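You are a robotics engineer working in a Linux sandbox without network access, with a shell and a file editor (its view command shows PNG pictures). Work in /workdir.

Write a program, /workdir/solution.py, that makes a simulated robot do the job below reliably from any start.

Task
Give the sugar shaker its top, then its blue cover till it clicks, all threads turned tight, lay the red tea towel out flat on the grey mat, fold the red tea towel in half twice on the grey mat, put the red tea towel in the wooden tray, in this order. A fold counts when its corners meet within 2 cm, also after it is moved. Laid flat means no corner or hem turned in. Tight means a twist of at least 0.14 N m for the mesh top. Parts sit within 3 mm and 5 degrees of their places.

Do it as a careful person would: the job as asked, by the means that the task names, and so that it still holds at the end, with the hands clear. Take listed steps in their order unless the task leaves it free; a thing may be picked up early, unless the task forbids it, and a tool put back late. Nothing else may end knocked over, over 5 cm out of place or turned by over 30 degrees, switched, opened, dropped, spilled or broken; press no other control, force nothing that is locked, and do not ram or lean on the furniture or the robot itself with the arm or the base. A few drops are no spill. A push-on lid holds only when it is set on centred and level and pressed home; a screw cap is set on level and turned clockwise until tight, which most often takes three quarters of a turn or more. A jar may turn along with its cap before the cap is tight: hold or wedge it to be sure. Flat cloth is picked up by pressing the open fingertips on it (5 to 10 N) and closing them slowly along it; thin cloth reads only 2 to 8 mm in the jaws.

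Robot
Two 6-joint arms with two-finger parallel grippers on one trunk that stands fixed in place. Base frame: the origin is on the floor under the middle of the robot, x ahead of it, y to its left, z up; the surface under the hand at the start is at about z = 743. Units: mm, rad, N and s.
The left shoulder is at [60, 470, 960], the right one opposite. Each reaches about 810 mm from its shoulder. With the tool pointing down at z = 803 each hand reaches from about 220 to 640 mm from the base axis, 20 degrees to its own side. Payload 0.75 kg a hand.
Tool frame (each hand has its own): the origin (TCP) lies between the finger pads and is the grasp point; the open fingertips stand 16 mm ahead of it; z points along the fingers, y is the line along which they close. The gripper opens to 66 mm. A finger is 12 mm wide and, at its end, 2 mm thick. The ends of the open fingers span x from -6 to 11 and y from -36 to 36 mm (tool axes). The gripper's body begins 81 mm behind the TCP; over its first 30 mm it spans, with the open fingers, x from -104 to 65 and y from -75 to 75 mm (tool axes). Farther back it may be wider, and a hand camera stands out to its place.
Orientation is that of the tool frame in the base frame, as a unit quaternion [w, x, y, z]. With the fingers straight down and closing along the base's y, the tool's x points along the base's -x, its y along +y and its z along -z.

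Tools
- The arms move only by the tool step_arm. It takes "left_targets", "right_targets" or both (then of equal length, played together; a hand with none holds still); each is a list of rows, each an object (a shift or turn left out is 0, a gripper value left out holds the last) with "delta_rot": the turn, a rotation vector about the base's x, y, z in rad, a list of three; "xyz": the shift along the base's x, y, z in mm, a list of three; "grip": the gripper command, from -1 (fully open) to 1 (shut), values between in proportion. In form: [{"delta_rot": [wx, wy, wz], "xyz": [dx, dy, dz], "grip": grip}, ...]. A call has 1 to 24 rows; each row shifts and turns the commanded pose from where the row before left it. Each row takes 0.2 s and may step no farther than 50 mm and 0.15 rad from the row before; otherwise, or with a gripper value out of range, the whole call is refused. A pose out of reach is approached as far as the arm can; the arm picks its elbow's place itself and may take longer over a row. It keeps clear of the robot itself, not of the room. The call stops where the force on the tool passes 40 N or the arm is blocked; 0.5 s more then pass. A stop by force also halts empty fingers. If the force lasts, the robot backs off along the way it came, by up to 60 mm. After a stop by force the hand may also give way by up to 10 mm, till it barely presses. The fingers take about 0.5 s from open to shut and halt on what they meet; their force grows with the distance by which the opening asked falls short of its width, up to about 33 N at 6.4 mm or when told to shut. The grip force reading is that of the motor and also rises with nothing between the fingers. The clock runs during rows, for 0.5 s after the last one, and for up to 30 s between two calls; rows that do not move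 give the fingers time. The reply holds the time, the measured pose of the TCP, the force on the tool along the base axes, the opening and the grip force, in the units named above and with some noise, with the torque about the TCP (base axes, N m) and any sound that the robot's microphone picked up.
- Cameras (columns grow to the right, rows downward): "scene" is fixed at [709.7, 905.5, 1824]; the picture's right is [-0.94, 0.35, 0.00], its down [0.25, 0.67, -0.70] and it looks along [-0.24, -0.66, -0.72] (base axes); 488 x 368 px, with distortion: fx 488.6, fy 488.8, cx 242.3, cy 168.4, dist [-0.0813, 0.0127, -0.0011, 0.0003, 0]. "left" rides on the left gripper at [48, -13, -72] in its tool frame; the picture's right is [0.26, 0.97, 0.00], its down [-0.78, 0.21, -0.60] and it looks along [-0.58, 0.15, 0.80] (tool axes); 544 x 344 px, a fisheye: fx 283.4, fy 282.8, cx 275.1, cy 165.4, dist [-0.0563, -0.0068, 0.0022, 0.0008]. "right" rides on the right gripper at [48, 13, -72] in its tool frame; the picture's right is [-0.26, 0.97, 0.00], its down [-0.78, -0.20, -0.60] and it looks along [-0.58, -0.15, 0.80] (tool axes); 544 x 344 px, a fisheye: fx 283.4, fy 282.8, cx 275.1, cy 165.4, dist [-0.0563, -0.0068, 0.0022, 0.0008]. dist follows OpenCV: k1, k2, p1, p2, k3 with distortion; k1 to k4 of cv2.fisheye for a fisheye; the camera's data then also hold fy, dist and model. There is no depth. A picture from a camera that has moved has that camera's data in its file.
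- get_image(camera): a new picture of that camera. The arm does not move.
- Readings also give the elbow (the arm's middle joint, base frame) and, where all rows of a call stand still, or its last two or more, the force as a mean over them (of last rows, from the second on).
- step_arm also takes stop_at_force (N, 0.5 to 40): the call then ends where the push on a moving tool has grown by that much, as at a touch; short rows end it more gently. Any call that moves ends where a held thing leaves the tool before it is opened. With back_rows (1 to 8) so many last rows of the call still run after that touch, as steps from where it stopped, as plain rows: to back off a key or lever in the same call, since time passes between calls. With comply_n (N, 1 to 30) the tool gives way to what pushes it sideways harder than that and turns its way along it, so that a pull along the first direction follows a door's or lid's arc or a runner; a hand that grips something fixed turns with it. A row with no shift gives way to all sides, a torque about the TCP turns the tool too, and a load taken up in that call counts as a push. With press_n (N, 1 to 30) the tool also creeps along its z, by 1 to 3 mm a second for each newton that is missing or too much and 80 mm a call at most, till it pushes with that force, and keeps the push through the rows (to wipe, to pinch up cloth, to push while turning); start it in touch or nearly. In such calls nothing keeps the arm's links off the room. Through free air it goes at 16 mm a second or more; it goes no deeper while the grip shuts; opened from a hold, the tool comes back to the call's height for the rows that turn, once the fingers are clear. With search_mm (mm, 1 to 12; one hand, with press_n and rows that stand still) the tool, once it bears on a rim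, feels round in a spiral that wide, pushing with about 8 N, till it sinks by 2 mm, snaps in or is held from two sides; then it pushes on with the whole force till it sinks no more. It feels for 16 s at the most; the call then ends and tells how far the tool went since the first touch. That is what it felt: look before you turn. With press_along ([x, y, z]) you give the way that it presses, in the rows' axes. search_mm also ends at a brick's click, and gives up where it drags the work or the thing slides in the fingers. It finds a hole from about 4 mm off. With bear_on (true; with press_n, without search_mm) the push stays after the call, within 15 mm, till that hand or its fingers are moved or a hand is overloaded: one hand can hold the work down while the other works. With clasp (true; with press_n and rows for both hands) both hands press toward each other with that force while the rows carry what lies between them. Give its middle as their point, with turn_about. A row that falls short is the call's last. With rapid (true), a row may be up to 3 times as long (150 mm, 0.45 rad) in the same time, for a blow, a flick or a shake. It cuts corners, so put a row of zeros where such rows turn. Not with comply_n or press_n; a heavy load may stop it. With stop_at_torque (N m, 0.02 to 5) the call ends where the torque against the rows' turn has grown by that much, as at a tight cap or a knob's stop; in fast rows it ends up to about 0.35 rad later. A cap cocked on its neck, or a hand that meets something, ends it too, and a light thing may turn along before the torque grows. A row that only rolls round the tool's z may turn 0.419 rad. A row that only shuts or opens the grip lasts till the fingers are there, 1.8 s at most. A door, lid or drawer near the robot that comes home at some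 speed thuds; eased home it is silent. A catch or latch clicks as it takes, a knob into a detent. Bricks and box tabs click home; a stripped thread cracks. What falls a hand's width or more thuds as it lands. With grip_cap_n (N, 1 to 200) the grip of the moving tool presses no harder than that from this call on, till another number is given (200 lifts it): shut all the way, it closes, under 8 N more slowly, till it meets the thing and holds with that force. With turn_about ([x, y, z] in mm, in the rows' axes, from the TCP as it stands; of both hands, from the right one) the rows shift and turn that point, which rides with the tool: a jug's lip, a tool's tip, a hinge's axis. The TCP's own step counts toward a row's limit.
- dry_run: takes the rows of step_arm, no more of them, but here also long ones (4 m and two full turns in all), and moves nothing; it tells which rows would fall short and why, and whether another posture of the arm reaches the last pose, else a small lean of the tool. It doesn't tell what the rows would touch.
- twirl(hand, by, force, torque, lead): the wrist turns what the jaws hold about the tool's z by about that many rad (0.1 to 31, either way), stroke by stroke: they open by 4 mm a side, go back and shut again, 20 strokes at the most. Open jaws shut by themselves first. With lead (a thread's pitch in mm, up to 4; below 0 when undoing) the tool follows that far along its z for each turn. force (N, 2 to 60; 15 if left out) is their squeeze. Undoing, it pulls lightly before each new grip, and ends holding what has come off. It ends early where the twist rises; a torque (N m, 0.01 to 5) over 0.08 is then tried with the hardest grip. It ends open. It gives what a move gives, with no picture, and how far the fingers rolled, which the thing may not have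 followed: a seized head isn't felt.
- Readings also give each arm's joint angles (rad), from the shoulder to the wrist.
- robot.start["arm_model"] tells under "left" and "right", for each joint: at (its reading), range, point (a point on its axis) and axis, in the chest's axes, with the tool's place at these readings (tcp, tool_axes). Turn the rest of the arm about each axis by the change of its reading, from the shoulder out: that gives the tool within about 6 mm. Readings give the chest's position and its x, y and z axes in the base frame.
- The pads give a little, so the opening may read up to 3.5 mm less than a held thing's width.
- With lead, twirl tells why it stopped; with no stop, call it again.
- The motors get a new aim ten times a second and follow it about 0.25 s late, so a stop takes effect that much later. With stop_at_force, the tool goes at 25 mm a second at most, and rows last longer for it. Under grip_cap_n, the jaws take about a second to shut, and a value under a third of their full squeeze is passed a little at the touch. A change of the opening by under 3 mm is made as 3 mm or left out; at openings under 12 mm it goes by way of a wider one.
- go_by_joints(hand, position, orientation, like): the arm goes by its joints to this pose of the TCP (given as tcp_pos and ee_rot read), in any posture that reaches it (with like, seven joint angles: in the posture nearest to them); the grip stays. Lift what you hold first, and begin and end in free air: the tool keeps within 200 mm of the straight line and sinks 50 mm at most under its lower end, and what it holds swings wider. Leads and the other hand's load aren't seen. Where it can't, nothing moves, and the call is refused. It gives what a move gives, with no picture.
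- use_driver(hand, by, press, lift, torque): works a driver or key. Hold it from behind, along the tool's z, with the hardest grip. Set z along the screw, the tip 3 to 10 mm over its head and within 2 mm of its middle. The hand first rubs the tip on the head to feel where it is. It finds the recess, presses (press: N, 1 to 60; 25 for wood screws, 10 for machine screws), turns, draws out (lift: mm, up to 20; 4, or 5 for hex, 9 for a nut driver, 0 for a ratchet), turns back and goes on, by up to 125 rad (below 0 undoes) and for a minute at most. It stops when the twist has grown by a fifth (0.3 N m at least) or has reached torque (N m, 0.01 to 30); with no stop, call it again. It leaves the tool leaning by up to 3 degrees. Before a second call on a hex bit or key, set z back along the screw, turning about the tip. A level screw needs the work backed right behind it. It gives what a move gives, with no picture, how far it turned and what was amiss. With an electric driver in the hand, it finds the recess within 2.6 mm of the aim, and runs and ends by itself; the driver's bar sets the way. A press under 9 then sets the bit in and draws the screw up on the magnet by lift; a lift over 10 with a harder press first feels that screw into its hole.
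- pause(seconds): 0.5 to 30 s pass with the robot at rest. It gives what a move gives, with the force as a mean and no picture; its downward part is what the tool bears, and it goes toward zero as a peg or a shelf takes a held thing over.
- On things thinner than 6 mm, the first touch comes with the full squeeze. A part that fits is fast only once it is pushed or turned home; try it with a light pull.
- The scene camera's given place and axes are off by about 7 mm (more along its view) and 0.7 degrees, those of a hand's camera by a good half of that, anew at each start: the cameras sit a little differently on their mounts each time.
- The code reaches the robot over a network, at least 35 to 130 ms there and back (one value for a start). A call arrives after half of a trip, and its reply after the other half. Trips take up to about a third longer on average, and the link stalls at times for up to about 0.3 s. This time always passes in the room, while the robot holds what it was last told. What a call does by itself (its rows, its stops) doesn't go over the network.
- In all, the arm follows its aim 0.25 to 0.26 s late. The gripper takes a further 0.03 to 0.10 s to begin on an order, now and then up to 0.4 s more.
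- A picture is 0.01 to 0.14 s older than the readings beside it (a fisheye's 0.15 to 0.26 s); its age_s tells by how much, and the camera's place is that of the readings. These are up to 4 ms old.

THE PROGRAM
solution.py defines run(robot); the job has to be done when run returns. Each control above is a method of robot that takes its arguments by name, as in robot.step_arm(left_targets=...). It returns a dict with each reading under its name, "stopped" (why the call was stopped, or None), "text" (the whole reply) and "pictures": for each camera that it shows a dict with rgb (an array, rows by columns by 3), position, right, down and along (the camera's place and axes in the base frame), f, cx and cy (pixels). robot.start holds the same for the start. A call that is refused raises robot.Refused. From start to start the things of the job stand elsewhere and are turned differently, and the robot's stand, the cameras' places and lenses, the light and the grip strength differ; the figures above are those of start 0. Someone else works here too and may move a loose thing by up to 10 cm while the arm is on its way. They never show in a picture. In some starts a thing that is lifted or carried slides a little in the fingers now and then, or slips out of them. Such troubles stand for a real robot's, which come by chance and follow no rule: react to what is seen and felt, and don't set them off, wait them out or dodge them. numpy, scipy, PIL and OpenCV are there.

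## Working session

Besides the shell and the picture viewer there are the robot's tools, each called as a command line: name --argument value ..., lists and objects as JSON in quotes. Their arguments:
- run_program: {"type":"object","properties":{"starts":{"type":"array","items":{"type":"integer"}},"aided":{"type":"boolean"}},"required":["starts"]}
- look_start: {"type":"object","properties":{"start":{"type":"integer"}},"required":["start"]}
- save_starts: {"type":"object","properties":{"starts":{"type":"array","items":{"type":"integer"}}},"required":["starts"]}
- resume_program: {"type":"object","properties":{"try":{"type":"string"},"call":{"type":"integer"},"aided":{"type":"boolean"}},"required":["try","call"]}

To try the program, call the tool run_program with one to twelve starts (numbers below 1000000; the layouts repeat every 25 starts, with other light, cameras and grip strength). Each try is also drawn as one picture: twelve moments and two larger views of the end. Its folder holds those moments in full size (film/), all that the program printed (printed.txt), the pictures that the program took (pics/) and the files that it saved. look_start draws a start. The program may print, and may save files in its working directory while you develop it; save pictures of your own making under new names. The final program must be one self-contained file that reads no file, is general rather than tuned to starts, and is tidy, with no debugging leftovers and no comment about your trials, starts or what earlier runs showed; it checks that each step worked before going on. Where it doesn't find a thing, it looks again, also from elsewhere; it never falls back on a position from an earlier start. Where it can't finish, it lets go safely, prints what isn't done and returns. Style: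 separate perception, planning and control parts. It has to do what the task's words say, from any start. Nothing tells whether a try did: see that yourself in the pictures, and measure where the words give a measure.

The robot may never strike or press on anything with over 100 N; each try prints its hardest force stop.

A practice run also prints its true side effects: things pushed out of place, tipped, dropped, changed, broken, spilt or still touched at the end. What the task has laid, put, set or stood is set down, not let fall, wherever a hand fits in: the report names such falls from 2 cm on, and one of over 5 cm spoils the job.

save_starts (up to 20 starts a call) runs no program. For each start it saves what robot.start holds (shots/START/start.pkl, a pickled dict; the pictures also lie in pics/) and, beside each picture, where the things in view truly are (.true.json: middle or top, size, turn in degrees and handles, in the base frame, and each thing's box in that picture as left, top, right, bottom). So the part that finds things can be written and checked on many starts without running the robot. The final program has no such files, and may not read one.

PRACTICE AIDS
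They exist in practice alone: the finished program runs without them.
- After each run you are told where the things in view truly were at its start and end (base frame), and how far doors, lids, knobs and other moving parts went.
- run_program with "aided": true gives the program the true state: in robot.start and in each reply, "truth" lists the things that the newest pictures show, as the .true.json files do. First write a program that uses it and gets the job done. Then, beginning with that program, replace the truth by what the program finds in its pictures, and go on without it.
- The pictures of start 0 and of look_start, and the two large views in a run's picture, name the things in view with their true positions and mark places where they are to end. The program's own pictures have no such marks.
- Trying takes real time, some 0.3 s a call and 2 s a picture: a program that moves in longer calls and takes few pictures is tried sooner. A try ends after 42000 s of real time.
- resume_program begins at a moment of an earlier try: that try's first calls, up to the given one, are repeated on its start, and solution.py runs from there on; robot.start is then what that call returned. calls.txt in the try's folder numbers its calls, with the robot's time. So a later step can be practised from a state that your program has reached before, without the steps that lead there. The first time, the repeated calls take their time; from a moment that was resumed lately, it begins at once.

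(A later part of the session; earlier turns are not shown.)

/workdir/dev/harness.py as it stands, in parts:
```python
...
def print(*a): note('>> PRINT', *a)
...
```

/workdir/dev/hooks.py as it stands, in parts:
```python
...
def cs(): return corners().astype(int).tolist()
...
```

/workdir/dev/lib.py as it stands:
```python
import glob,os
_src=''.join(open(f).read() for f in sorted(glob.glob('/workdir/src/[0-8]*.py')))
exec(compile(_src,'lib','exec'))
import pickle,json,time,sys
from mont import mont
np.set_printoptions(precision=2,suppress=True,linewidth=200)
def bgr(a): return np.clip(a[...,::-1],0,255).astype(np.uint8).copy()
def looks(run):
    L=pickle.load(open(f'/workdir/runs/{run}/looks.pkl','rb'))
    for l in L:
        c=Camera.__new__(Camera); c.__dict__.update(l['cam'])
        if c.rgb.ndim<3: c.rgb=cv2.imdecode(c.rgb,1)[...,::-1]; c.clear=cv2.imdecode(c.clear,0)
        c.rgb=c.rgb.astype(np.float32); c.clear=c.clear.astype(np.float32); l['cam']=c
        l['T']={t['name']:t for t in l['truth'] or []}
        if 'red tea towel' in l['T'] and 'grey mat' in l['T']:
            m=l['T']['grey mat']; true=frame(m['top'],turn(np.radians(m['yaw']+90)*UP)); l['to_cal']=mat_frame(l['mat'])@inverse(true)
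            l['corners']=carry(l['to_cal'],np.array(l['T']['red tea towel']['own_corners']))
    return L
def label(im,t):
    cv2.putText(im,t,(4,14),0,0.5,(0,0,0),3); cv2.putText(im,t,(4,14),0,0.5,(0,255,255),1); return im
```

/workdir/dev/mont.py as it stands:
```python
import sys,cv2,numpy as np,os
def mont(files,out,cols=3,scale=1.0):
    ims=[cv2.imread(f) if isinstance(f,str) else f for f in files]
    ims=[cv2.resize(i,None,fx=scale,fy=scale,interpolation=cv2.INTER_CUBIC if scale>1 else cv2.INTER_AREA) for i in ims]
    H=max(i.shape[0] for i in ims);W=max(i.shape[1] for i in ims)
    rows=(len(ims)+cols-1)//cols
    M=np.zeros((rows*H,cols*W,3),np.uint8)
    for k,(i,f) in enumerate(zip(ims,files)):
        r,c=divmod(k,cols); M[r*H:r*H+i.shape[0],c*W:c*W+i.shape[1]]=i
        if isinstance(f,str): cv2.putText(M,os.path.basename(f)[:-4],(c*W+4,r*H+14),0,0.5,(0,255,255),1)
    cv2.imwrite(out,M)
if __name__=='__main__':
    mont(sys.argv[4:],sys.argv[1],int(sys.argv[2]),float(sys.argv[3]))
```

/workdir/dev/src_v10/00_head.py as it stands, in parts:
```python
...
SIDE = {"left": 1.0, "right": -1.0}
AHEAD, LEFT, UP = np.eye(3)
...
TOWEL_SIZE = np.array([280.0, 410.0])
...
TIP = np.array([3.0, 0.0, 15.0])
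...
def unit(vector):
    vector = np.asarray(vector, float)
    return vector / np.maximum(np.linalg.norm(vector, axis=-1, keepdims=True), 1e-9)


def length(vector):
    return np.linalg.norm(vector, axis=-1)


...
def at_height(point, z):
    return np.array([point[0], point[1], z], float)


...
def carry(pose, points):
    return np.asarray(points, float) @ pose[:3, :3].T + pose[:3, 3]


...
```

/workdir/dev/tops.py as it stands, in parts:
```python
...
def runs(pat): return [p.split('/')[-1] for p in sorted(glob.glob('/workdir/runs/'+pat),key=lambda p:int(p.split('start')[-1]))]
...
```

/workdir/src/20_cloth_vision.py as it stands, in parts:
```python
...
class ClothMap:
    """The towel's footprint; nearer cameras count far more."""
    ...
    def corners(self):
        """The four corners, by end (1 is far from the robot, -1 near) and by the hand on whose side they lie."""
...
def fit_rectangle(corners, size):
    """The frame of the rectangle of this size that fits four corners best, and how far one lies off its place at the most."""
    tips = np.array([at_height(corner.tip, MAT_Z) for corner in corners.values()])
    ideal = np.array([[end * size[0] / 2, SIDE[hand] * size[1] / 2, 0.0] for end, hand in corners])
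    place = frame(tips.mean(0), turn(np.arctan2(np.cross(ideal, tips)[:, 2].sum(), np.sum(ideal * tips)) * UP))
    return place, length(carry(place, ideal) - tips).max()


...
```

View /workdir/view/a.png

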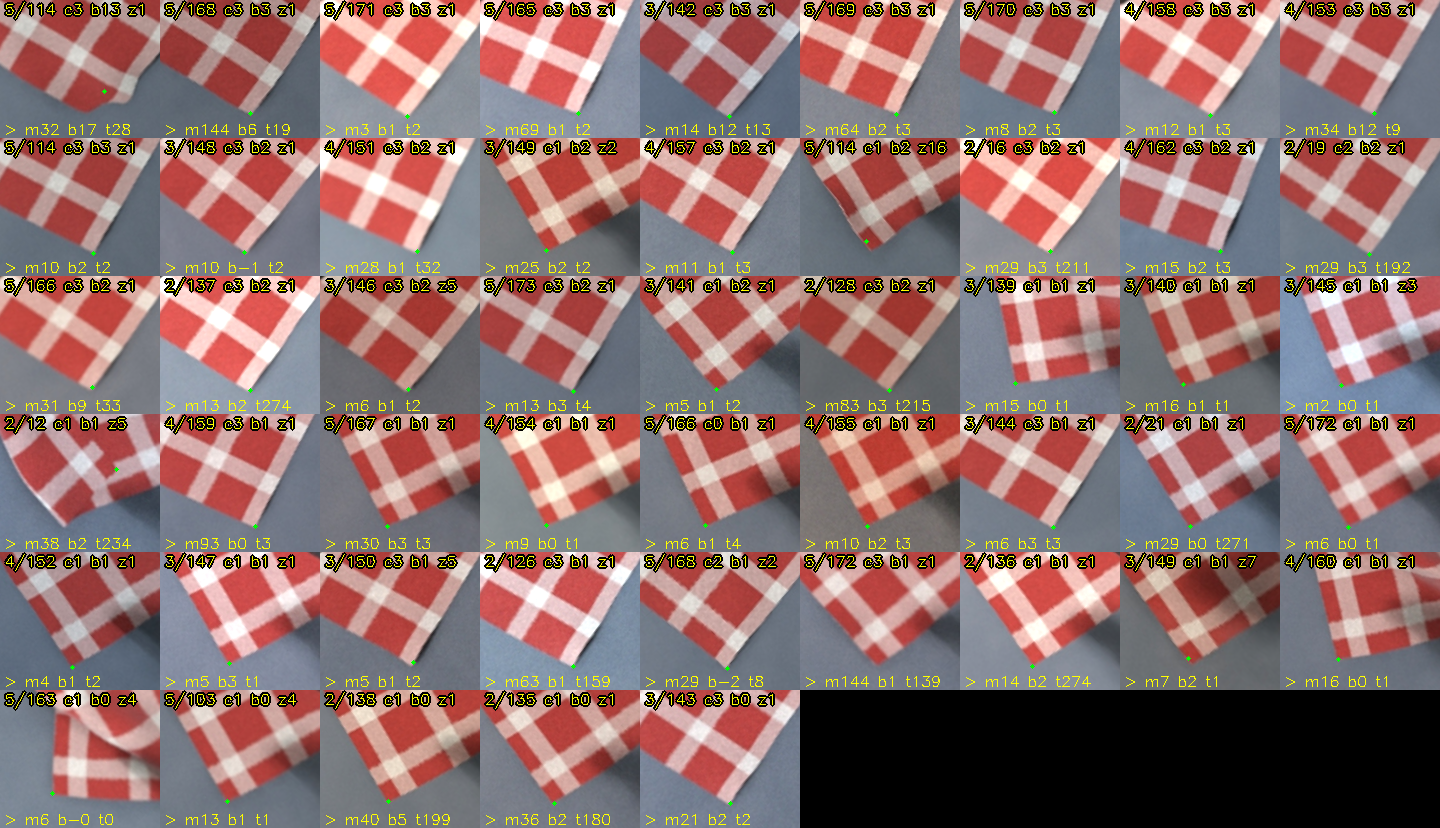

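```bash
cd /workdir/dev && cat > v49.py <<'EOF'
from lib import *
from tops import runs,groups
np.set_printoptions(precision=0,suppress=True,linewidth=200)
rows=[]
for run in sum([runs(p) for p in sys.argv[1:]],[]):
    try: L=looks(run)
    except FileNotFoundError: continue
    for i,l in enumerate(L):
        if l['tag']!='take_corner' or L[i-1]['tag']!='take_upper_flap': continue
        h=l['name']; nxt=[k for k in L[i:] if k['tag']=='truth'][0]; P=nxt['poses'][h]; tip=carry(P,TIP)
        c=nxt['corners']; j=np.argmin(length(c-tip))
        g=[k for k in L[i:] if k['tag']=='survey'][:4]
        if len(g)<4: continue
        cl=ClothMap([k['cam'] for k in g]); cs=cl.corners(); t=g[-1]['corners'][j]; k=cs[1,h]
        y=unit(at_height(P[:3,1],0)); y=y*np.sign(y@(l['corners'][j]-tip)); x=np.cross(y,UP)*SIDE[h]
        rows.append((j,f"{run[2]}/{run[9:]} c{j} lean {np.arccos(-P[2,2]):.2f} {np.sign(P[:3,2]@x):+.0f} before {np.array([x,y,UP])@(l['corners'][j]-tip)} after {np.array([x,y,UP])@(c[j]-tip)} w {nxt['opening'][h]}  > m{fit_rectangle(cs,TOWEL_SIZE)[1]:.0f} b{k.bluntness:.0f} t{length(t[:2]-k.tip):.0f}"))
for r in sorted(rows): print(r[1])
EOF
python3 v49.py '063*' '064*' '065*'
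```

```text
5/166 c0 lean 0.02 +1 before [ 3. 45. -2.] after [13.  5. -2.] w 1.7  > m6 b1 t4
3/139 c1 lean 0.01 +1 before [ 8. 48. -1.] after [ 9. 16. -1.] w 2.3  > m15 b0 t1
3/140 c1 lean 0.02 +1 before [ 2. 48. -3.] after [12. 16. -3.] w 2.4  > m16 b1 t1
3/141 c1 lean 0.13 +1 before [ 2. 42. -3.] after [-0. 12. -3.] w 2.2  > m5 b1 t2
3/145 c1 lean 0.02 +1 before [ 2. 48. -1.] after [ 6. 17. -3.] w 2.3  > m2 b0 t1
3/147 c1 lean 0.01 -1 before [ 10.  52. -81.] after [ 22.  41. -80.] w 43.9  > m5 b3 t1
3/149 c1 lean 0.07 +1 before [ 3. 46. -1.] after [ 9. 20. -2.] w 2.6  > m25 b2 t2
3/149 c1 lean 0.18 +1 before [-3. 45.  3.] after [ 2. 14. -3.] w 2.4  > m7 b2 t1
4/152 c1 lean 0.03 +1 before [ 3. 46. -1.] after [ 8. 17. -1.] w 2.6  > m4 b1 t2
4/154 c1 lean 0.01 +1 before [ 5. 45. -2.] after [ 5. 14. -2.] w 2.0  > m9 b0 t1
4/155 c1 lean 0.01 +1 before [ 7. 46. -1.] after [ 2. 13. -1.] w 2.4  > m10 b2 t3
4/160 c1 lean 0.01 +1 before [ 4. 44. -1.] after [ 8. 10. -1.] w 2.4  > m16 b0 t1
5/103 c1 lean 0.03 +1 before [ 1. 47.  1.] after [ 9. 17. -2.] w 2.0  > m13 b1 t1
5/163 c1 lean 0.01 +1 before [ 5. 46. -0.] after [-1. 13. -3.] w 2.2  > m6 b-0 t0
5/167 c1 lean 0.03 +1 before [ 2. 45. -1.] after [-1. 11. -1.] w 1.7  > m30 b3 t3
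5/172 c1 lean 0.02 +1 before [ 5. 49. -2.] after [ 4. 16. -2.] w 3.5  > m6 b0 t1
5/172 c1 lean 0.07 +1 before [ 5. 47.  4.] after [10. 16. -2.] w 2.4  > m144 b1 t0
5/168 c2 lean 0.02 +1 before [ 6. 45. -1.] after [ 1.  9. -3.] w 2.5  > m29 b-2 t8
3/142 c3 lean 0.02 +1 before [ 6. 46. -3.] after [12. 18. -3.] w 2.5  > m14 b12 t13
3/143 c3 lean 0.03 +1 before [ 2. 44. -3.] after [ 7. 12. -3.] w 1.7  > m21 b2 t2
3/144 c3 lean 0.01 +1 before [ 7. 47. -2.] after [ 9. 16. -2.] w 2.3  > m6 b3 t3
3/146 c3 lean 0.13 +1 before [-2. 48.  1.] after [ 8. 17. -3.] w 2.2  > m6 b1 t2
3/148 c3 lean 0.03 +1 before [ 4. 45. -1.] after [13. 12. -1.] w 2.2  > m10 b-1 t2
3/150 c3 lean 0.01 +1 before [ 7. 46.  2.] after [ 9. 16. -2.] w 2.4  > m5 b1 t2
4/151 c3 lean 0.01 +1 before [ 5. 49. -2.] after [ 9. 18. -2.] w 2.7  > m28 b1 t32
4/153 c3 lean 0.00 +1 before [ 9. 44. -3.] after [-3. 13. -3.] w 2.0  > m34 b12 t9
4/157 c3 lean 0.01 +1 before [ 9. 48. -1.] after [13. 14. -1.] w 2.6  > m11 b1 t3
4/158 c3 lean 0.02 +1 before [ 8. 49. -1.] after [13. 16. -1.] w 2.2  > m12 b1 t3
4/159 c3 lean 0.04 +1 before [-0. 48. -4.] after [10. 16. -4.] w 2.2  > m93 b0 t3
4/162 c3 lean 0.01 +1 before [ 9. 48. -2.] after [ 7. 18. -2.] w 2.4  > m15 b2 t3
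5/114 c3 lean 0.01 +1 before [ 8. 47. -1.] after [ 7. 12. -1.] w 1.6  > m10 b2 t2
5/114 c3 lean 0.03 +1 before [-14.  48.  -1.] after [-6. 17. -1.] w 3.1  > m32 b17 t28
5/165 c3 lean 0.03 +1 before [ 1. 50. -2.] after [11. 18. -2.] w 2.5  > m69 b1 t2
5/166 c3 lean 0.07 +1 before [ 3. 46. -4.] after [-3. 13. -4.] w 1.7  > m31 b9 t33
5/168 c3 lean 0.01 +1 before [ 8. 42. -2.] after [ 7. 13. -2.] w 2.0  > m144 b6 t19
5/169 c3 lean 0.02 +1 before [ 8. 45. -2.] after [11. 16. -2.] w 2.3  > m64 b2 t3
5/170 c3 lean 0.02 +1 before [ 5. 50. -2.] after [13. 17. -2.] w 2.4  > m8 b2 t3
5/171 c3 lean 0.06 +1 before [ 8. 47. -4.] after [15. 17. -4.] w 2.5  > m3 b1 t2
5/173 c3 lean 0.02 +1 before [ 6. 50. -2.] after [14. 17. -2.] w 2.6  > m13 b3 t4
```

```bash
cd /workdir && wc -l src/*.py && cat src/70_spread.py
```

```text
   162 src/00_head.py
   298 src/10_camera.py
   195 src/20_cloth_vision.py
   135 src/30_part_vision.py
   241 src/50_control.py
   108 src/60_setup.py
   389 src/65_shaker.py
    90 src/68_cloth.py
   363 src/70_spread.py
   198 src/74_fold.py
    21 src/90_run.py
  2200 total

# ======================================================================================
# Planning: spreading the towel
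# ======================================================================================

HANG_POINT = np.array([390.0, 0.0, 1310.0])
HANGING_ROLL = -2.4
CATCH_Z = 860.0
FIRST_DROP = 330.0
LONGEST_DROP = 475.0
CATCH_INSET = 20.0
CORNER_OPENING = 44.0
BEFORE_TABLE = -205.0
MAT_MARGIN = 16.0
DOG_EAR = 10.5
STRETCH_INSET = 22.0
STRETCH_FORCE = 3.0
OVERDRAW = np.array([6.0, 8.0])

# A hold on a corner: the angle from the tool's azimuth to the corner's bisector, how far inside the long and the short
# hem it is, and whether the cloth is pinched up into a ridge.
Hold = collections.namedtuple("Hold", "angle inset ridged")
CAUGHT = Hold(0.0, np.array([13.0, 20.0]), False)


def side_by_side(x, y, z, span, lean):
    return {hand: facing(hand, [x, y + SIDE[hand] * span / 2, z], lean) for hand in HANDS}


def hanging(hand, inward, roll, place=HANG_POINT, lean=1.4):
    """A hand that holds the towel up, rolled as far as the wrist goes so that a corner caught from below hangs unbent."""
    roll *= 1 - 0.3 * (inward - 0.92)
    return tip_pose(place, tool_pose(np.zeros(3), -SIDE[hand] * inward, lean, -SIDE[hand] * roll))


def half_hanging(arm, roll, goal):
    """The pose half way between holding the towel from above and hanging it up, half way to the goal."""
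    return hanging(arm.hand, 0.8, 0.6 * roll, (arm.tip + goal) / 2, 0.9)


def catch_lowest_corner(rig, holder, roll, drop):
    """Takes the hanging towel's lowest corner edge-on with the free hand; gives its distance from the grip."""
    catcher, grip = other(holder), HANG_POINT.copy()

    def turns(share):
        return np.radians(10 + 85 * share), np.radians(80 + 40 * share)

    def towel_frame(share):
        return frame(grip, turn(-SIDE[holder] * turns(share)[0] * UP))

    def holder_pose(share):
        return hanging(holder, turns(share)[0], roll, grip)

    def catching(share, tip, setback):
        pose = facing(catcher, carry(towel_frame(share), tip) + CATCH_INSET * UP, 1.3, turns(share)[1])
        return shifted(pose, -setback * unit(at_height(pose[:3, 2], 0)))

    def watching(share, tip, swing, distance):
        pose = facing(catcher, np.zeros(3), 0.95, turns(share)[1] + swing)
        eye = carry(towel_frame(share), tip) + 50 * UP - distance * unit(at_height(pose[:3, 2], 0))
        return shifted(pose, eye - carry(pose, rig.calibration.seats[catcher][:3, 3]))

    def sightings(tip, stations, distance):
        """Looks from stations (share of the turn, swing round the tip); gives the tip and the sheet's heading."""
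        eyes, guesses, widths = [], [], []
        for share, swing in stations:
            for further in (0.0, 50.0):
                aim = at_height(np.clip(tip, -70, 70), np.clip(tip[2] - further, -LONGEST_DROP - 15, -200))
                carry_cloth(rig, {holder: holder_pose(share), catcher: watching(share, aim, swing, distance + further)},
                            [holder], rest=6)
                camera, to_towel = rig.look(catcher, hide_arms=False), inverse(towel_frame(share))
                found = lowest_tip(camera, at_height(carry(towel_frame(share), aim), grip[2]))
                if found is not None:
                    eyes.append(carry(to_towel, camera.position))
                    guesses.append(carry(to_towel, found[0]))
                    widths.append(found[1] / length(found[0] - camera.position))
                    tip = meeting_point(eyes, guesses)
                    break
        if len(eyes) < 2 or length(tip[:2]) > 200 or not 150 < -tip[2] < LONGEST_DROP + 50:
            raise Failure("the hanging towel's lowest corner was not seen")
        return tip, sheet_heading([heading(tip - eye) for eye in eyes], np.array(widths) * length(tip - np.array(eyes)))

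    rig.hold_still([catcher], [OPEN])
    tip, sheet = sightings(-drop * UP, [(share, 0.0) for share in (0.9, 0.5, 0.1)], 270.0)
    edge_on = min(np.linspace(0, 1, 21), key=lambda share: abs(np.sin(SIDE[holder] * sum(turns(share)) - sheet)))
    crosswise = np.clip(edge_on + (0.6 if edge_on < 0.5 else -0.6), 0, 1)
    grip[2] = np.clip(CATCH_Z - tip[2], grip[2] - 100, grip[2])
    for share in (edge_on, edge_on, crosswise, crosswise):
        while share > 0.5 and not rig.arms[catcher].reaches(watching(share, tip, 0.0, 230.0)):
            share -= 0.05
        swing = 0.38 if share < 0.42 and rig.arms[catcher].reaches(watching(share, tip, 0.38, 250.0)) else -0.38
        carry_cloth(rig, {holder: holder_pose(share), catcher: watching(share, tip, swing, 250.0)}, [holder], rest=4)
        tip = sightings(tip, [(share, swing), (share, 0.0)], 230.0)[0]
        rig.move({catcher: catching(share, tip, 110.0)})
        rig.settle({catcher: [catching(share, tip, 70.0), catching(share, tip, -18.0)]}, tolerance=4.0, speed=120.0)
        rig.hold_still([catcher], [SHUT])
        if holds_cloth(rig.arms[catcher]):
            rig.arms[catcher].hold = CAUGHT
            return length(tip)
        rig.hold_still([catcher], [OPEN])
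        rig.move({catcher: catching(share, tip, 110.0)})
    raise Failure("the hanging towel's lowest corner was missed")


def bring_level(rig, holder, roll, span):
    """Brings both hands, each with its corner, to the same height."""
    catcher, level = other(holder), side_by_side(HANG_POINT[0], 0.0, 1100.0, 0.75 * span, 0.3)
    carry_cloth(rig, through({holder: half_hanging(rig.arms[holder], roll, level[holder][:3, 3]),
                              catcher: blend(rig.arms[catcher].pose, level[catcher], 0.5)}, level), HANDS)


def hand_over(rig, holder, roll):
    """Leaves the towel to the other hand, which hangs it up."""
    taker, aside = other(holder), facing(holder, [HANG_POINT[0], SIDE[holder] * 300, 1080], 0.6)
    rig.hold_still([holder], [OPEN])
    carry_cloth(rig, {holder: aside}, [taker])
    carry_cloth(rig, {taker: [half_hanging(rig.arms[taker], roll, HANG_POINT), hanging(taker, 1.5, roll)]}, [taker])


def holding_corner(arm, tip, inward):
    """The pose in which a held corner points along a level direction into the towel."""
    return arm.leaned(tip, tool_pose(np.zeros(3), heading(inward) - arm.hold.angle))


def pinch_corners(rig, end, corners):
    """Pinches corners of the far (end 1) or near (-1) long hem along that hem, while the inner fingers stay put."""
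    poses, shifts = {}, {}
    for hand, corner in corners.items():
        hem, side = (level_direction(heading(corner.inward) + sign * end * SIDE[hand] * np.pi / 4) for sign in (1, -1))
        poses[hand] = pinch_pose(rig.arms[hand], corner.tip + (9 * side + (5 + CORNER_OPENING / 2) * hem)[:2], heading(hem))
        shifts[hand] = CORNER_OPENING / 2 * hem
    if not pinch(rig, poses, CORNER_OPENING, shifts=shifts):
        return False
    for hand, corner in corners.items():
        azimuth = heading(poses[hand][:3, 1]) - np.pi / 2
        rig.arms[hand].hold = Hold(heading(corner.inward) - azimuth, np.array([11.0, CORNER_OPENING + 5]), True)
    return True


def take_corner(rig, hand, corner, ends=(1, 1, 1)):
    """Pinches a corner after a close look at it; the ends say along which of its hems each try closes."""
    for end in ends:
        corner = ClothMap(look_down(rig, {hand: corner.tip + 30 * corner.inward}, 200.0)).corner(corner.tip, corner.inward)
        if pinch_corners(rig, end, {hand: corner}):
            return
    raise Failure("the fingers closed without the towel")


def lift_towel(rig, cloth):
    """Picks the towel up, a heap by its middle and else by a corner, and hangs it up; gives the hand and the drop."""
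    hand, drop = nearest_hand(rig, cloth.centre), FIRST_DROP
    retire(rig, [other(hand)])
    cloth = ClothMap(cloth.cameras + look_twice(rig, hand, cloth.centre, 320.0), MAT_Z + 10)
    if cloth.share < 0.04:
        raise Failure("the towel is not where it was seen")
    if cloth.share > 0.48 or not pinch(rig, {hand: pinch_inside(cloth, rig.arms[hand], 44.0)}, 44.0):
        hand, corner = min(itertools.product(HANDS, cloth.corners().values()),
                           key=lambda pair: pair[1].bluntness + ((rig.arms[pair[0]].distance(pair[1].tip) - 420) / 50) ** 2)
        retire(rig, [other(hand)])
        take_corner(rig, hand, corner, (1, -1, 1))
        drop = LONGEST_DROP
    arm = rig.arms[hand]
    carry_cloth(rig, {hand: [lifted(rig, [hand], 130.0)[hand],
                             facing(hand, at_height((arm.tip + HANG_POINT) / 2, 1150.0), 1.0, 1.2),
                             hanging(hand, 1.5, 0.0)]}, [hand])
    return hand, drop


def lay_diagonal(rig, span):
    """Draws the towel by its taut diagonal onto the mat, so that both free corners show; the hands keep hold."""
    x, y = rig.calibration.mat[0] - MAT_SIZE[0] / 2 + MAT_MARGIN, max(rig.calibration.mat[1], 0.0)

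    def station(x, height):
        return {hand: holding_corner(arm, [x, y + SIDE[hand] * (span - 4) / 2, MAT_Z + height], [0, -SIDE[hand]])
                for hand, arm in rig.arms.items()}

    carry_cloth(rig, through(station(450.0, 320.0), station(600.0, 275.0)), HANDS, rest=2)
    carry_cloth(rig, through(station(570.0, 235.0), station(x + 60, 40.0), station(x, 14.0)), HANDS, speed=140.0, rest=2)


def flaps(camera, grips):
    """Of a towel doubled between two grips: the free end of each hand's long hem, and how surely its flap is on top."""
    long, short = TOWEL_SIZE[::-1] ** 2 / length(TOWEL_SIZE)
    ends, scores = {}, dict.fromkeys(HANDS, 0.0)
    for hand in HANDS:
        along = unit(grips[other(hand)] - grips[hand])
        across = SIDE[hand] * np.array([-along[1], along[0]])
        held = grips[hand] - CATCH_INSET * along
        try:
            ends[hand] = ClothMap([camera]).corner(held + long * along + 0.92 * np.sqrt(long * short) * across,
                                                   -across - 0.2 * along, 90.0)
        except Failure:
            continue
        hem = ends[hand].tip - held
        scores[hand] = stripes_along(camera, held + 0.28 * hem, held + 0.68 * hem, -SIDE[hand] * unit([-hem[1], hem[0]]))
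    return ends, scores


def take_upper_flap(rig, favoured):
    """Moves one hand from the laid diagonal to the free corner on top; gives the other hand and whether it worked."""
    grips = {hand: arm.tip[:2] for hand, arm in rig.arms.items()}
    scores = flaps(rig.look("scene"), grips)[1]
    keeper = max(HANDS, key=lambda hand: scores[hand] + 0.1 * (hand == favoured))
    free = other(keeper)
    let_go(rig, [free], 44.0)
    ends, scores = flaps(look_down(rig, {free: (grips[free] + grips[keeper]) / 2 + [110.0, 0.0]}, 300.0)[0], grips)
    if keeper not in ends or scores[keeper] < scores[free]:
        return keeper, False
    take_corner(rig, free, ends[keeper])
    return keeper, True


def take_long_hem(rig, holder, drop):
    """Changes hands at the hanging towel's lowest corner till a diagonal is held, and from it gets a long hem."""
    roll, favoured = 0.0, None
    for count in range(7):
        span = catch_lowest_corner(rig, holder, roll, drop)
        bring_level(rig, holder, roll, span)
        holder = other(holder)
        if count and span > TOWEL_SIZE[1] + 30:
            lay_diagonal(rig, min(span, LONGEST_DROP) - CATCH_INSET)
            holder, taken = take_upper_flap(rig, favoured)
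            if taken:
                return
            favoured = other(holder)
            carry_cloth(rig, lifted(rig, [holder], 200.0), [holder])
        roll, drop = HANGING_ROLL, LONGEST_DROP
        hand_over(rig, other(holder), roll)
    raise Failure("no long hem of the towel was caught")


def towel_place(rig):
    """The frame of the spread towel's middle: on the mat, as near to the robot's middle as its margin lets it."""
    slack, mat = (MAT_SIZE - TOWEL_SIZE) / 2 - MAT_MARGIN, mat_frame(rig.calibration.mat)
    return mat @ frame([-slack[0], np.clip(-mat[1, 3], -slack[1], slack[1]), 0.0])


def lay_by_hem(rig, end):
    """Hangs the towel up by the held hem and draws it out flat: by the far hem over the table's edge, or by the near one."""
    place, finish = towel_place(rig), end * TOWEL_SIZE[0] / 2

    def station(x, height):
        return {hand: holding_corner(arm, carry(place, [x - end * arm.hold.inset[0],
                                                        SIDE[hand] * (TOWEL_SIZE[1] / 2 - arm.hold.inset[1]), height]),
                                     [-end, -SIDE[hand]])
                for hand, arm in rig.arms.items()}

    carry_cloth(rig, through(lifted(rig, HANDS, 70.0), station(-20.0, 230.0), station(-20.0, 310.0)), HANDS)
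    if end > 0:
        route = [(BEFORE_TABLE + 12, 300.0), (BEFORE_TABLE + 12, 70.0), (BEFORE_TABLE + 120, 50.0)]
    else:
        route = [(min(220.0, 650.0 - place[0, 3]), 285.0), (125.0, 245.0), (40.0, 185.0)]
    carry_cloth(rig, through(*[station(*point) for point in route + [(finish - 30 * end, 35.0), (finish, 12.0)]]), HANDS,
                speed=140.0)
    rig.settle(station(finish, 4.0), tolerance=3.0, speed=60.0)
    rig.hold_still(HANDS, [grip_for(12.0)])
    slide_fingers(rig, {hand: arm.hold.ridged * SIDE[hand] * CORNER_OPENING / 2 * place[:3, 1] for hand, arm in rig.arms.items()},
                  12.0, CORNER_OPENING + 4, 2.0, 8)
    rig.move(lifted(rig, HANDS, 80.0), speed=120.0)


def find_towel(rig):
    """A rough map of the towel: by the scene camera, or else by the hands' cameras."""
    retire(rig, HANDS)
    for y in (None, 420.0, 200.0):
        cameras = ([rig.look("scene")] if y is None else
                   look_down(rig, {hand: np.array([470.0, SIDE[hand] * y]) for hand in HANDS}, 380.0))
        try:
            cloth = ClothMap(cameras, MAT_Z + 15)
        except Failure:
            continue
        if cloth.share > 0.07:
            return cloth
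    raise Failure("the red towel was not found")


def survey(rig, place, *stations):
    """Maps the towel from above; each station gives a point of the place's frame for each hand that looks."""
    rise(rig, list(stations[0]), 860.0)
    return ClothMap([camera for station in stations for camera in
                     look_down(rig, {hand: carry(place, [*point, 0.0]) for hand, point in station.items()}, 230.0)])


def bluntest(corners):
    return max(corner.bluntness for corner in corners.values())


def lies_flat(rig, cloth, corners):
    """Whether the towel fills its whole rectangle, and that on the mat."""
    place, miss = fit_rectangle(corners, TOWEL_SIZE)
    tips = carry(inverse(mat_frame(rig.calibration.mat)), [at_height(corner.tip, MAT_Z) for corner in corners.values()])
    return (miss < 7.5 and bluntest(corners) < DOG_EAR and cloth.dent(place, TOWEL_SIZE) < 10.5
            and np.all(np.abs(tips[:, :2]) < MAT_SIZE / 2 + 12))


def hem_flaws(corners):
    """For both long hems: how much is missing of their length and of their corners."""
    return {end: abs(size - TOWEL_SIZE[1]) + max(corners[end, hand].bluntness for hand in HANDS)
            for end, size in zip((1, -1), side_lengths(corners)[1])}


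def stretch_diagonal(rig, corners):
    """Draws the ends of the slacker diagonal apart under the fingertips."""
    end = min((1, -1), key=lambda end: length(corners[end, "left"].tip - corners[-end, "right"].tip))
    place, poses, shifts = blend(fit_rectangle(corners, TOWEL_SIZE)[0], towel_place(rig), 0.25), {}, {}
    for hand, arm in rig.arms.items():
        corner, signs = corners[end * SIDE[hand], hand], np.array([end, 1.0]) * SIDE[hand]
        point = at_height(corner.tip + STRETCH_INSET * corner.inward, MAT_Z + 3)
        poses[hand] = arm.leaned(point, upright(arm, point))
        shifts[hand] = carry(place, [*signs * (TOWEL_SIZE / 2 + OVERDRAW), 0.0]) - at_height(corner.tip, MAT_Z)
    touch_down(rig, poses, 0.0, STRETCH_FORCE)
    slide_fingers(rig, shifts, 0.0, 0.0, STRETCH_FORCE)
    rig.move(lifted(rig, HANDS, 80.0), speed=120.0)


def smooth_towel(rig):
    """Stretches the opened towel, or lays it anew by its better hem, till it is flat; gives its map, or None."""
    end, lays, pulls = 1, 0, 0
    while True:
        cloth = survey(rig, towel_place(rig), *({hand: (x, SIDE[hand] * y) for hand in HANDS} for x, y in ((115, 185), (-125, 165))))
        corners = cloth.corners()
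        if lies_flat(rig, cloth, corners):
            return cloth
        turned_in = bluntest(corners) >= DOG_EAR or side_lengths(corners)[1].min() < TOWEL_SIZE[1] - 22
        if pulls < (1 if turned_in else 3) and fit_rectangle(corners, TOWEL_SIZE)[1] < 30:
            stretch_diagonal(rig, corners)
            pulls += 1
            continue
        flaws = hem_flaws(corners)
        end = end if flaws[end] + 8 < flaws[-end] else -end
        if lays == 3 or flaws[end] > 45:
            return None
        lays, pulls = lays + 1, 0
        if pinch_corners(rig, end, {hand: corners[end, hand] for hand in HANDS}):
            lay_by_hem(rig, end)


def spread_towel(rig):
    """Lays the towel out flat on the mat; gives its map."""
    for count in range(3):
        cloth = find_towel(rig)
        if count or cloth.share < 0.8 or length(cloth.centre - towel_place(rig)[:2, 3]) > 60:
            take_long_hem(rig, *lift_towel(rig, cloth))
            lay_by_hem(rig, 1)
        cloth = smooth_towel(rig)
        if cloth is not None:
            return cloth
    raise Failure("the towel did not come to lie flat")


def put_towel_down(rig):
    """Lays the towel on the mat if a hand holds it up, lets go and takes the hands away."""
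    idle, arm = sorted(rig.arms.values(), key=lambda arm: (holds_cloth(arm), arm.opening < THICKEST_GRIP, arm.tip[2]))
    hand, place = arm.hand, towel_place(rig)
    rig.hold_still([idle.hand], [OPEN])
    retire(rig, [idle.hand])
    if arm.opening < THICKEST_GRIP and arm.tip[2] > MAT_Z + 30:
        rise(rig, [hand], 1100.0)
        rig.roll(hand, -arm.joints[5])
        route = [at_height(place[:3, 3] * [0.9, 0, 0], 1100.0), carry(place, [0.0, SIDE[hand] * 160, 15.0])]
        rig.move({hand: [arm.leaned(point, upright(arm, point)) for point in route]}, speed=170.0)
    rig.hold_still([hand], [OPEN])
    retire(rig, HANDS)
```

```bash
cd /workdir && cat src/68_cloth.py src/74_fold.py src/90_run.py
```

```text
# ======================================================================================
# Planning: handling cloth
# ======================================================================================

PINCH_FORCE = 7.0
THINNEST_GRIP, THICKEST_GRIP = 0.05, 25.0
DOWN = [0.0, 0.0, -1.0]


def holds_cloth(arm):
    return THINNEST_GRIP < arm.opening < THICKEST_GRIP


def through(*stations):
    return {hand: [station[hand] for station in stations] for hand in stations[0]}


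def pinch_pose(arm, point, closing):
    """Both fingertips on the table round a point, closing along a heading; None if out of reach."""
    azimuth = min(closing + np.pi / 2, closing - np.pi / 2, key=lambda angle: abs(wrap(angle - arm.bearing(point))))
    for lean in np.arange(0.0, 0.85, 0.05):
        pose = tip_pose(at_height(point, MAT_Z + 2), tool_pose(np.zeros(3), azimuth, lean))
        if arm.reaches(pose) and arm.reaches(shifted(pose, 50 * UP)):
            return pose
    return None


def pinch_inside(cloth, arm, opening):
    """The pinch nearest to the middle of the towel that has both fingertips well on the cloth."""
    closing = arm.bearing(cloth.centre) + np.pi / 2
    offsets = np.mgrid[-90:91:3.0, -90:91:3.0].reshape(2, -1).T
    pads = np.array(list(itertools.product((-opening / 2, 0, opening / 2), (-4, 4))))
    depth = cloth.depth(cloth.centre + offsets[:, None] + pads @ turn(closing * UP)[:2, :2].T).min(1)
    return pinch_pose(arm, cloth.centre + offsets[np.argmin(length(offsets) + 5 * np.clip(12 - depth, 0, None))], closing)


def press_through(rig, rows, force):
    """Plays rows while pressing down, and goes on where cloth that shifts between the closing fingers ends a call."""
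    while all(rows.values()):
        stop = re.search(r"row (\d+).*left the tool", rig.send(rows, press_n=force, press_along=DOWN)["stopped"] or "")
        if stop is None:
            break
        rows = {hand: part[max(int(stop[1]), 1):] for hand, part in rows.items()}


def slide_fingers(rig, shifts, start, end, force, count=10):
    """Changes the opening slowly while the fingertips press down and each hand makes its shift."""
    openings = np.linspace(start, end, count + 1)[1:]
    press_through(rig, {hand: [{"xyz": (shift / count + 0.001 * UP).tolist(), "grip": grip_for(opening)} for opening in openings]
                        + [{"xyz": [0.0, 0.0, 0.0]}] * 2 for hand, shift in shifts.items()}, force)


def touch_down(rig, poses, opening, force):
    """Sets the fingertips on the cloth and presses."""
    if any(pose is None for pose in poses.values()):
        raise Failure("the towel lies out of reach")
    rig.move({hand: shifted(pose, 50 * UP) for hand, pose in poses.items()}, grip=grip_for(opening))
    rig.settle({hand: shifted(pose, 15 * UP) for hand, pose in poses.items()}, tolerance=2.5, speed=120.0)
    rig.move(poses, speed=60.0)
    rig.hold_still(list(poses), [None] * 3, press_n=force, press_along=DOWN)


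def pinch(rig, poses, opening, force=PINCH_FORCE, shifts=None):
    """Presses the open fingertips on the cloth and closes them slowly along it; lets go again unless all hands hold it."""
    hands = list(poses)
    touch_down(rig, poses, opening, force)
    slide_fingers(rig, shifts or dict.fromkeys(hands, np.zeros(3)), opening, 0.0, force)
    rig.hold_still(hands, [grip_for(max(rig.arms[hand].opening for hand in hands) + 4), SHUT, None])
    held = all(holds_cloth(rig.arms[hand]) for hand in hands)
    if not held:
        let_go(rig, hands, opening)
    return held


def carry_cloth(rig, goals, holding, speed=170.0, **options):
    """A move that fails if one of the holding hands loses the towel."""
    if rig.move(goals, speed=speed, **options)["stopped"]:
        if not all(holds_cloth(rig.arms[hand]) for hand in holding):
            raise Failure("the towel slipped out of the fingers")
        rig.move({hand: goal[-1] if isinstance(goal, list) else goal for hand, goal in goals.items()}, speed=speed)


def lifted(rig, hands, height):
    return {hand: rig.arms[hand].leaned(rig.arms[hand].tip + height * UP, rig.arms[hand].pose) for hand in hands}


def let_go(rig, hands, opening):
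    rig.hold_still(hands, [grip_for(opening)])
    rig.move(lifted(rig, hands, 80.0), speed=120.0)


# ======================================================================================
# Planning: folding the towel and putting it away
# ======================================================================================

PACKET_SIZE = np.array([136.0, 203.0])
HEM_INSET = 13.0
CREASE_DEPTH = 22.0
SWING_LEAN = 0.5
WIDEST_STACK = 17.0

# The second fold, as legs of angles round the crease's middle (degrees), heights, and reaches beyond its half length.
SWING = (((-90, 60, -3), (-88, 135, -3), (-60, 140, -3), (-25, 130, -3)),
         ((10, 105, -3), (45, 72, 2), (65, 55, 6), (77, 45, 10), (89, 32, 12)))
SWING_END = (89.2, 10, 14)

# The way of the packet's folded corner in the tray's frame, as legs of places and courses (degrees); the packet trails
# behind it and so turns along the tray.
SLED = (((-65, 150, 70, -98), (-68, -30, 70, -92)),
        ((-52, -97, 70, -80), (0, -113, 62, -62), (43, -93, 48, -46), (64, -68, 25, -38)))
SLED_END = (75, -56, 8, -34)


def tilted(azimuth, tilt, lean=0.0):
    """A tool's axes that close across the azimuth, lean toward it and are tilted to its left."""
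    return turn(tilt * level_direction(azimuth)) @ tool_pose(np.zeros(3), azimuth, lean)[:3, :3]


def gripping(arm, tip, azimuth, tilt=0.0, least_lean=0.0):
    """The tilted pose with the fingertips at a point that leans no more than the reach asks."""
    for lean in np.arange(least_lean, 1.2, 0.05):
        pose = tip_pose(tip, tilted(azimuth, tilt, lean))
        if arm.reaches(pose) and arm.reaches(shifted(pose, 20 * UP)):
            return pose
    raise Failure("the towel lies out of reach")


def release_crease(rig, hand, outward):
    arm = rig.arms[hand]
    rig.hold_still([hand], [grip_for(arm.opening + 12)])
    rig.move({hand: arm.leaned(arm.tip + 70 * UP + 25 * outward, arm.pose)}, speed=80.0)


def fold_lengthwise(rig, corners):
    """Lifts the flat towel by the middles of its short hems and lays it down doubled; the hands keep hold."""
    place, poses = towel_place(rig), {}
    leans = {"left": 0.0, "right": SWING_LEAN}
    for hand, arm in rig.arms.items():
        far, near = corners[1, hand].tip, corners[-1, hand].tip
        azimuth = heading(far - near) - np.pi / 2
        middle = at_height((far + near) / 2, MAT_Z + 2) + SIDE[hand] * HEM_INSET * level_direction(azimuth)
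        poses[hand] = gripping(arm, middle, azimuth, 0.0, leans[hand])
    rig.move({"right": [shifted(tool_pose(poses["right"][:3, 3], azimuth), 120 * UP) for azimuth in (0.0, -np.pi / 2)]})
    if not pinch(rig, poses, 46.0):
        raise Failure("the fingers closed without the towel")
    span = length(rig.arms["left"].tip - rig.arms["right"].tip)
    shift = min(rig.calibration.mat[1] - 25, -110.0) - place[1, 3]

    def station(x, height, tilt=0.0):
        floors = {"left": 0.0, "right": 50.0 * (place[1, 3] + shift < rig.calibration.mat[1] - 60)}
        return {hand: gripping(arm, carry(place, [x, shift + SIDE[hand] * span / 2, max(height, floors[hand])]),
                               heading(-place[:3, 1]), tilt * (hand == "left"), leans[hand]) for hand, arm in rig.arms.items()}

    carry_cloth(rig, through(lifted(rig, HANDS, 58.0), station(25.0, 160.0), station(95.0, 150.0)), HANDS, speed=120.0, rest=3)
    carry_cloth(rig, through(station(50.0, 118.0), station(5.0, 85.0), station(-35.0, 50.0, 0.2), station(-80.0, 18.0, 0.4)),
                HANDS, speed=100.0)
    rig.settle(station(-100.0, 8.0, 0.4), speed=80.0, tolerance=3.0)


def pin_end(rig, pivot, radius):
    """Holds the strip's left end down by its hem, near its free corners; gives the strip's half length at them."""
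    arm, (across, along) = rig.arms["left"], pivot[:3, :2].T
    expected = carry(pivot, [PACKET_SIZE[0] + 10, radius + HEM_INSET, 0.0])
    corner = ClothMap(look_down(rig, {arm.hand: expected - 30 * across}, 190.0)).corner(expected, -across - along)
    miss = (corner.tip - expected[:2]) @ pivot[:2, :2]
    if not -4.5 < miss[0] < 6 or abs(miss[1]) > 20:
        raise Failure("the first fold did not come out square")
    pose = gripping(arm, at_height(corner.tip, MAT_Z + 6) - 28 * across - 12 * along, heading(-along) - 0.4, 0.0, 0.7)
    rig.move({arm.hand: shifted(pose, 50 * UP)}, grip=SHUT)
    rig.settle({arm.hand: shifted(pose, 12 * UP)}, tolerance=2.0, speed=100.0)
    rig.move({arm.hand: pose}, speed=50.0)
    rig.hold_still([arm.hand], [None] * 3, press_n=4.0, press_along=DOWN, bear_on=True)
    return radius + miss[1] - 2


def fold_across(rig):
    """Swings the right end of the crease round the crease's middle onto its left end; gives the packet's frame."""
    arm = rig.arms["right"]
    start, goal = (at_height(rig.arms[hand].tip, MAT_Z) for hand in ("right", "left"))
    pivot = frame((start + goal) / 2, turn((heading(goal - start) - np.pi / 2) * UP))
    pivot = shifted(pivot, -CREASE_DEPTH * pivot[:3, 0])
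    radius = length(goal - start) / 2
    release_crease(rig, "left", -pivot[:3, 0])
    radii = [radius, pin_end(rig, pivot, radius)]

    def station(angle, height, beyond):
        azimuth = heading(pivot[:3, 0]) + np.radians(angle)
        side, reach = np.clip(-(angle + 40) / 45, -1, 1), np.interp(angle, (0, 75), radii) + beyond
        tip = (pivot[:3, 3] + np.sqrt(reach ** 2 - height ** 2) * level_direction(azimuth)
               + side * CREASE_DEPTH * level_direction(azimuth + np.pi / 2) + height * UP)
        return {arm.hand: gripping(arm, tip, azimuth, -0.4 * np.clip(angle / 60, 0, 1), SWING_LEAN)}

    for leg in SWING:
        carry_cloth(rig, through(*[station(*point) for point in leg]), [arm.hand], speed=110.0)
    pin = rig.arms["left"].pose
    rig.move({"left": [shifted(pin, up * UP + left * LEFT) for up, left in ((5, 0), (15, 15), (50, 70))]}, speed=100.0)
    rig.settle(station(*SWING_END), tolerance=2.0, speed=50.0)
    release_crease(rig, arm.hand, -pivot[:3, 0])
    retire(rig, ["left"])
    return pivot @ frame([*PACKET_SIZE / 2, 0.0])


def inspect_packet(rig, place, phase):
    """The twice folded towel's corners, from the folded one to the stack of the free ones at the frame's far left."""
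    corners = sorted(survey(rig, place, {"right": (0, 60)}, {"right": (0, -60)}).corners().values(),
                     key=lambda corner: corner.tip @ place[:2, :2] @ PACKET_SIZE)
    tips, stack = np.array([corner.tip for corner in corners]), corners[-1]
    if np.any(np.abs(np.sort(length(tips[:3] - stack.tip)) - [*PACKET_SIZE, length(PACKET_SIZE)]) > [30, 30, 55]):
        raise Failure("the folded towel does not lie square")
    z = place[2, 3] + 7
    cloth = ClothMap(look_down(rig, {nearest_hand(rig, stack.tip): stack.tip + 28 * stack.inward}, 170.0, 0.0, 0.1), z)
    free = stacked_tips(cloth, cloth.corner(stack.tip, stack.inward), z + 2, phase)
    if length(free[:, None] - free).max() > WIDEST_STACK:
        raise Failure("the folded towel's corners do not meet")
    retire(rig, ["left"])
    return tips


def find_tray(rig, hint=None):
    """The tray's frame, from close by."""
    hand = "right"
    tray = spot_tray([rig.look("scene")], 5.0) if hint is None else hint
    targets = [] if tray is None else [tray[:3, 3]]
    for target in targets + [np.array([x, -450.0, TABLE_Z]) for x in (420.0, 600.0)]:
        for _ in range(3):
            tray = spot_tray(look_twice(rig, hand, target, 330.0), 3.0)
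            if tray is None:
                break
            if length((tray[:3, 3] - target)[:2]) < 45:
                return tray
            target = tray[:3, 3]
    raise Failure("the wooden tray was not found")


def shovel_corner(rig, arm, tip, inward):
    """Pushes one finger under a folded corner and clamps all its layers on that finger."""
    hand, shares = arm.hand, np.linspace(0, 1, 11)
    openings, poses = 44.0 - 40.0 * shares, []
    for share, opening in zip(shares, openings):
        pose = gripping(arm, at_height(tip, MAT_Z + 1) + (37 * share - 5) * inward, heading(inward) - np.pi / 2, 0.2 + 0.3 * share ** 2)
        poses.append(shifted(pose, opening / 2 * pose[:3, 1]))
    rig.move({hand: shifted(poses[0], 50 * UP)}, grip=grip_for(openings[0]))
    rig.settle({hand: shifted(poses[0], 14 * UP)}, tolerance=2.0, speed=120.0)
    rig.move({hand: poses[0]}, speed=60.0)
    rig.hold_still([hand], [None] * 3, press_n=6.0, press_along=DOWN)
    rows = [{"xyz": (after - before)[:3, 3].tolist(), "delta_rot": turn_vector(after[:3, :3] @ before[:3, :3].T).tolist(),
             "grip": grip_for(opening)} for before, after, opening in zip(poses, poses[1:], openings[1:])]
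    press_through(rig, {hand: rows + [{"xyz": [0.0, 0.0, 0.0], "grip": SHUT}] * 2}, 6.0)
    rig.hold_still([hand], [None, None])


def put_in_tray(rig, tips):
    """Takes the packet by its folded corner and draws it over the tray's rim; gives the tray's frame."""
    arm, tray = rig.arms["right"], find_tray(rig)
    shovel_corner(rig, arm, tips[0], level_direction(heading(tips[-1] - tips[0])))
    if not holds_cloth(arm):
        raise Failure("the fingers did not get the corner of the folded towel")

    def station(x, y, height, course):
        return {arm.hand: arm.leaned(carry(tray, [x, y, height]), tilted(heading(tray[:3, 0]) + np.radians(course + 90), 0.5))}

    carry_cloth(rig, {arm.hand: shifted(arm.pose, 40 * UP - 20 * LEFT)}, [arm.hand], speed=110.0)
    for leg in SLED:
        carry_cloth(rig, through(*[station(*point) for point in leg]), [arm.hand], speed=110.0)
    rig.settle(station(*SLED_END), tolerance=3.0, speed=50.0)
    outward = tray[:3, :3] @ level_direction(np.radians(SLED_END[3]))
    rig.move({arm.hand: shifted(arm.pose, 8 * UP + 4 * outward)}, speed=15.0, grip=grip_for(36.0), rest=1)
    rig.move({arm.hand: [arm.leaned(arm.tip + shift, arm.pose) for shift in (8 * UP + 12 * outward, 80 * UP + 25 * outward)]},
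             speed=80.0)
    return tray


def check_tray(rig, tray, phase):
    """Looks whether the packet lies square and within the tray's rim."""
    tray = find_tray(rig, tray)
    tips = (inspect_packet(rig, tray @ frame(np.zeros(3), turn(np.pi / 2 * UP)), phase) - tray[:2, 3]) @ tray[:2, :2]
    if np.any(np.abs(tips) > TRAY_SIZE / 2 + 18) or length(tips.mean(0)) > 50:
        raise Failure("the folded towel does not lie within the tray")


def fold_and_store(rig):
    cloth = spread_towel(rig)
    corners = cloth.corners()
    phase = plaid_phase(cloth, corners[-1, "right"], MAT_Z + 2)[0]
    fold_lengthwise(rig, corners)
    tips = inspect_packet(rig, fold_across(rig), phase)
    check_tray(rig, put_in_tray(rig, tips), phase)


# ======================================================================================
# The job
# ======================================================================================

def run(robot):
    rig = Rig(robot)
    steps = [("get ready", lambda: persist(rig, lambda count: calibrate(rig), 2)),
             ("give the sugar shaker its top and its cover", lambda: assemble_shaker(rig)),
             ("lay out and fold the red tea towel and put it in the tray",
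              lambda: persist(rig, lambda count: fold_and_store(rig), 8, put_towel_down))]
    try:
        while steps:
            steps[0][1]()
            del steps[0]
        retire(rig, HANDS)
    except Failure as failure:
        print("Stopped:", failure)
    for name, _ in steps:
        print("Not done:", name)
```

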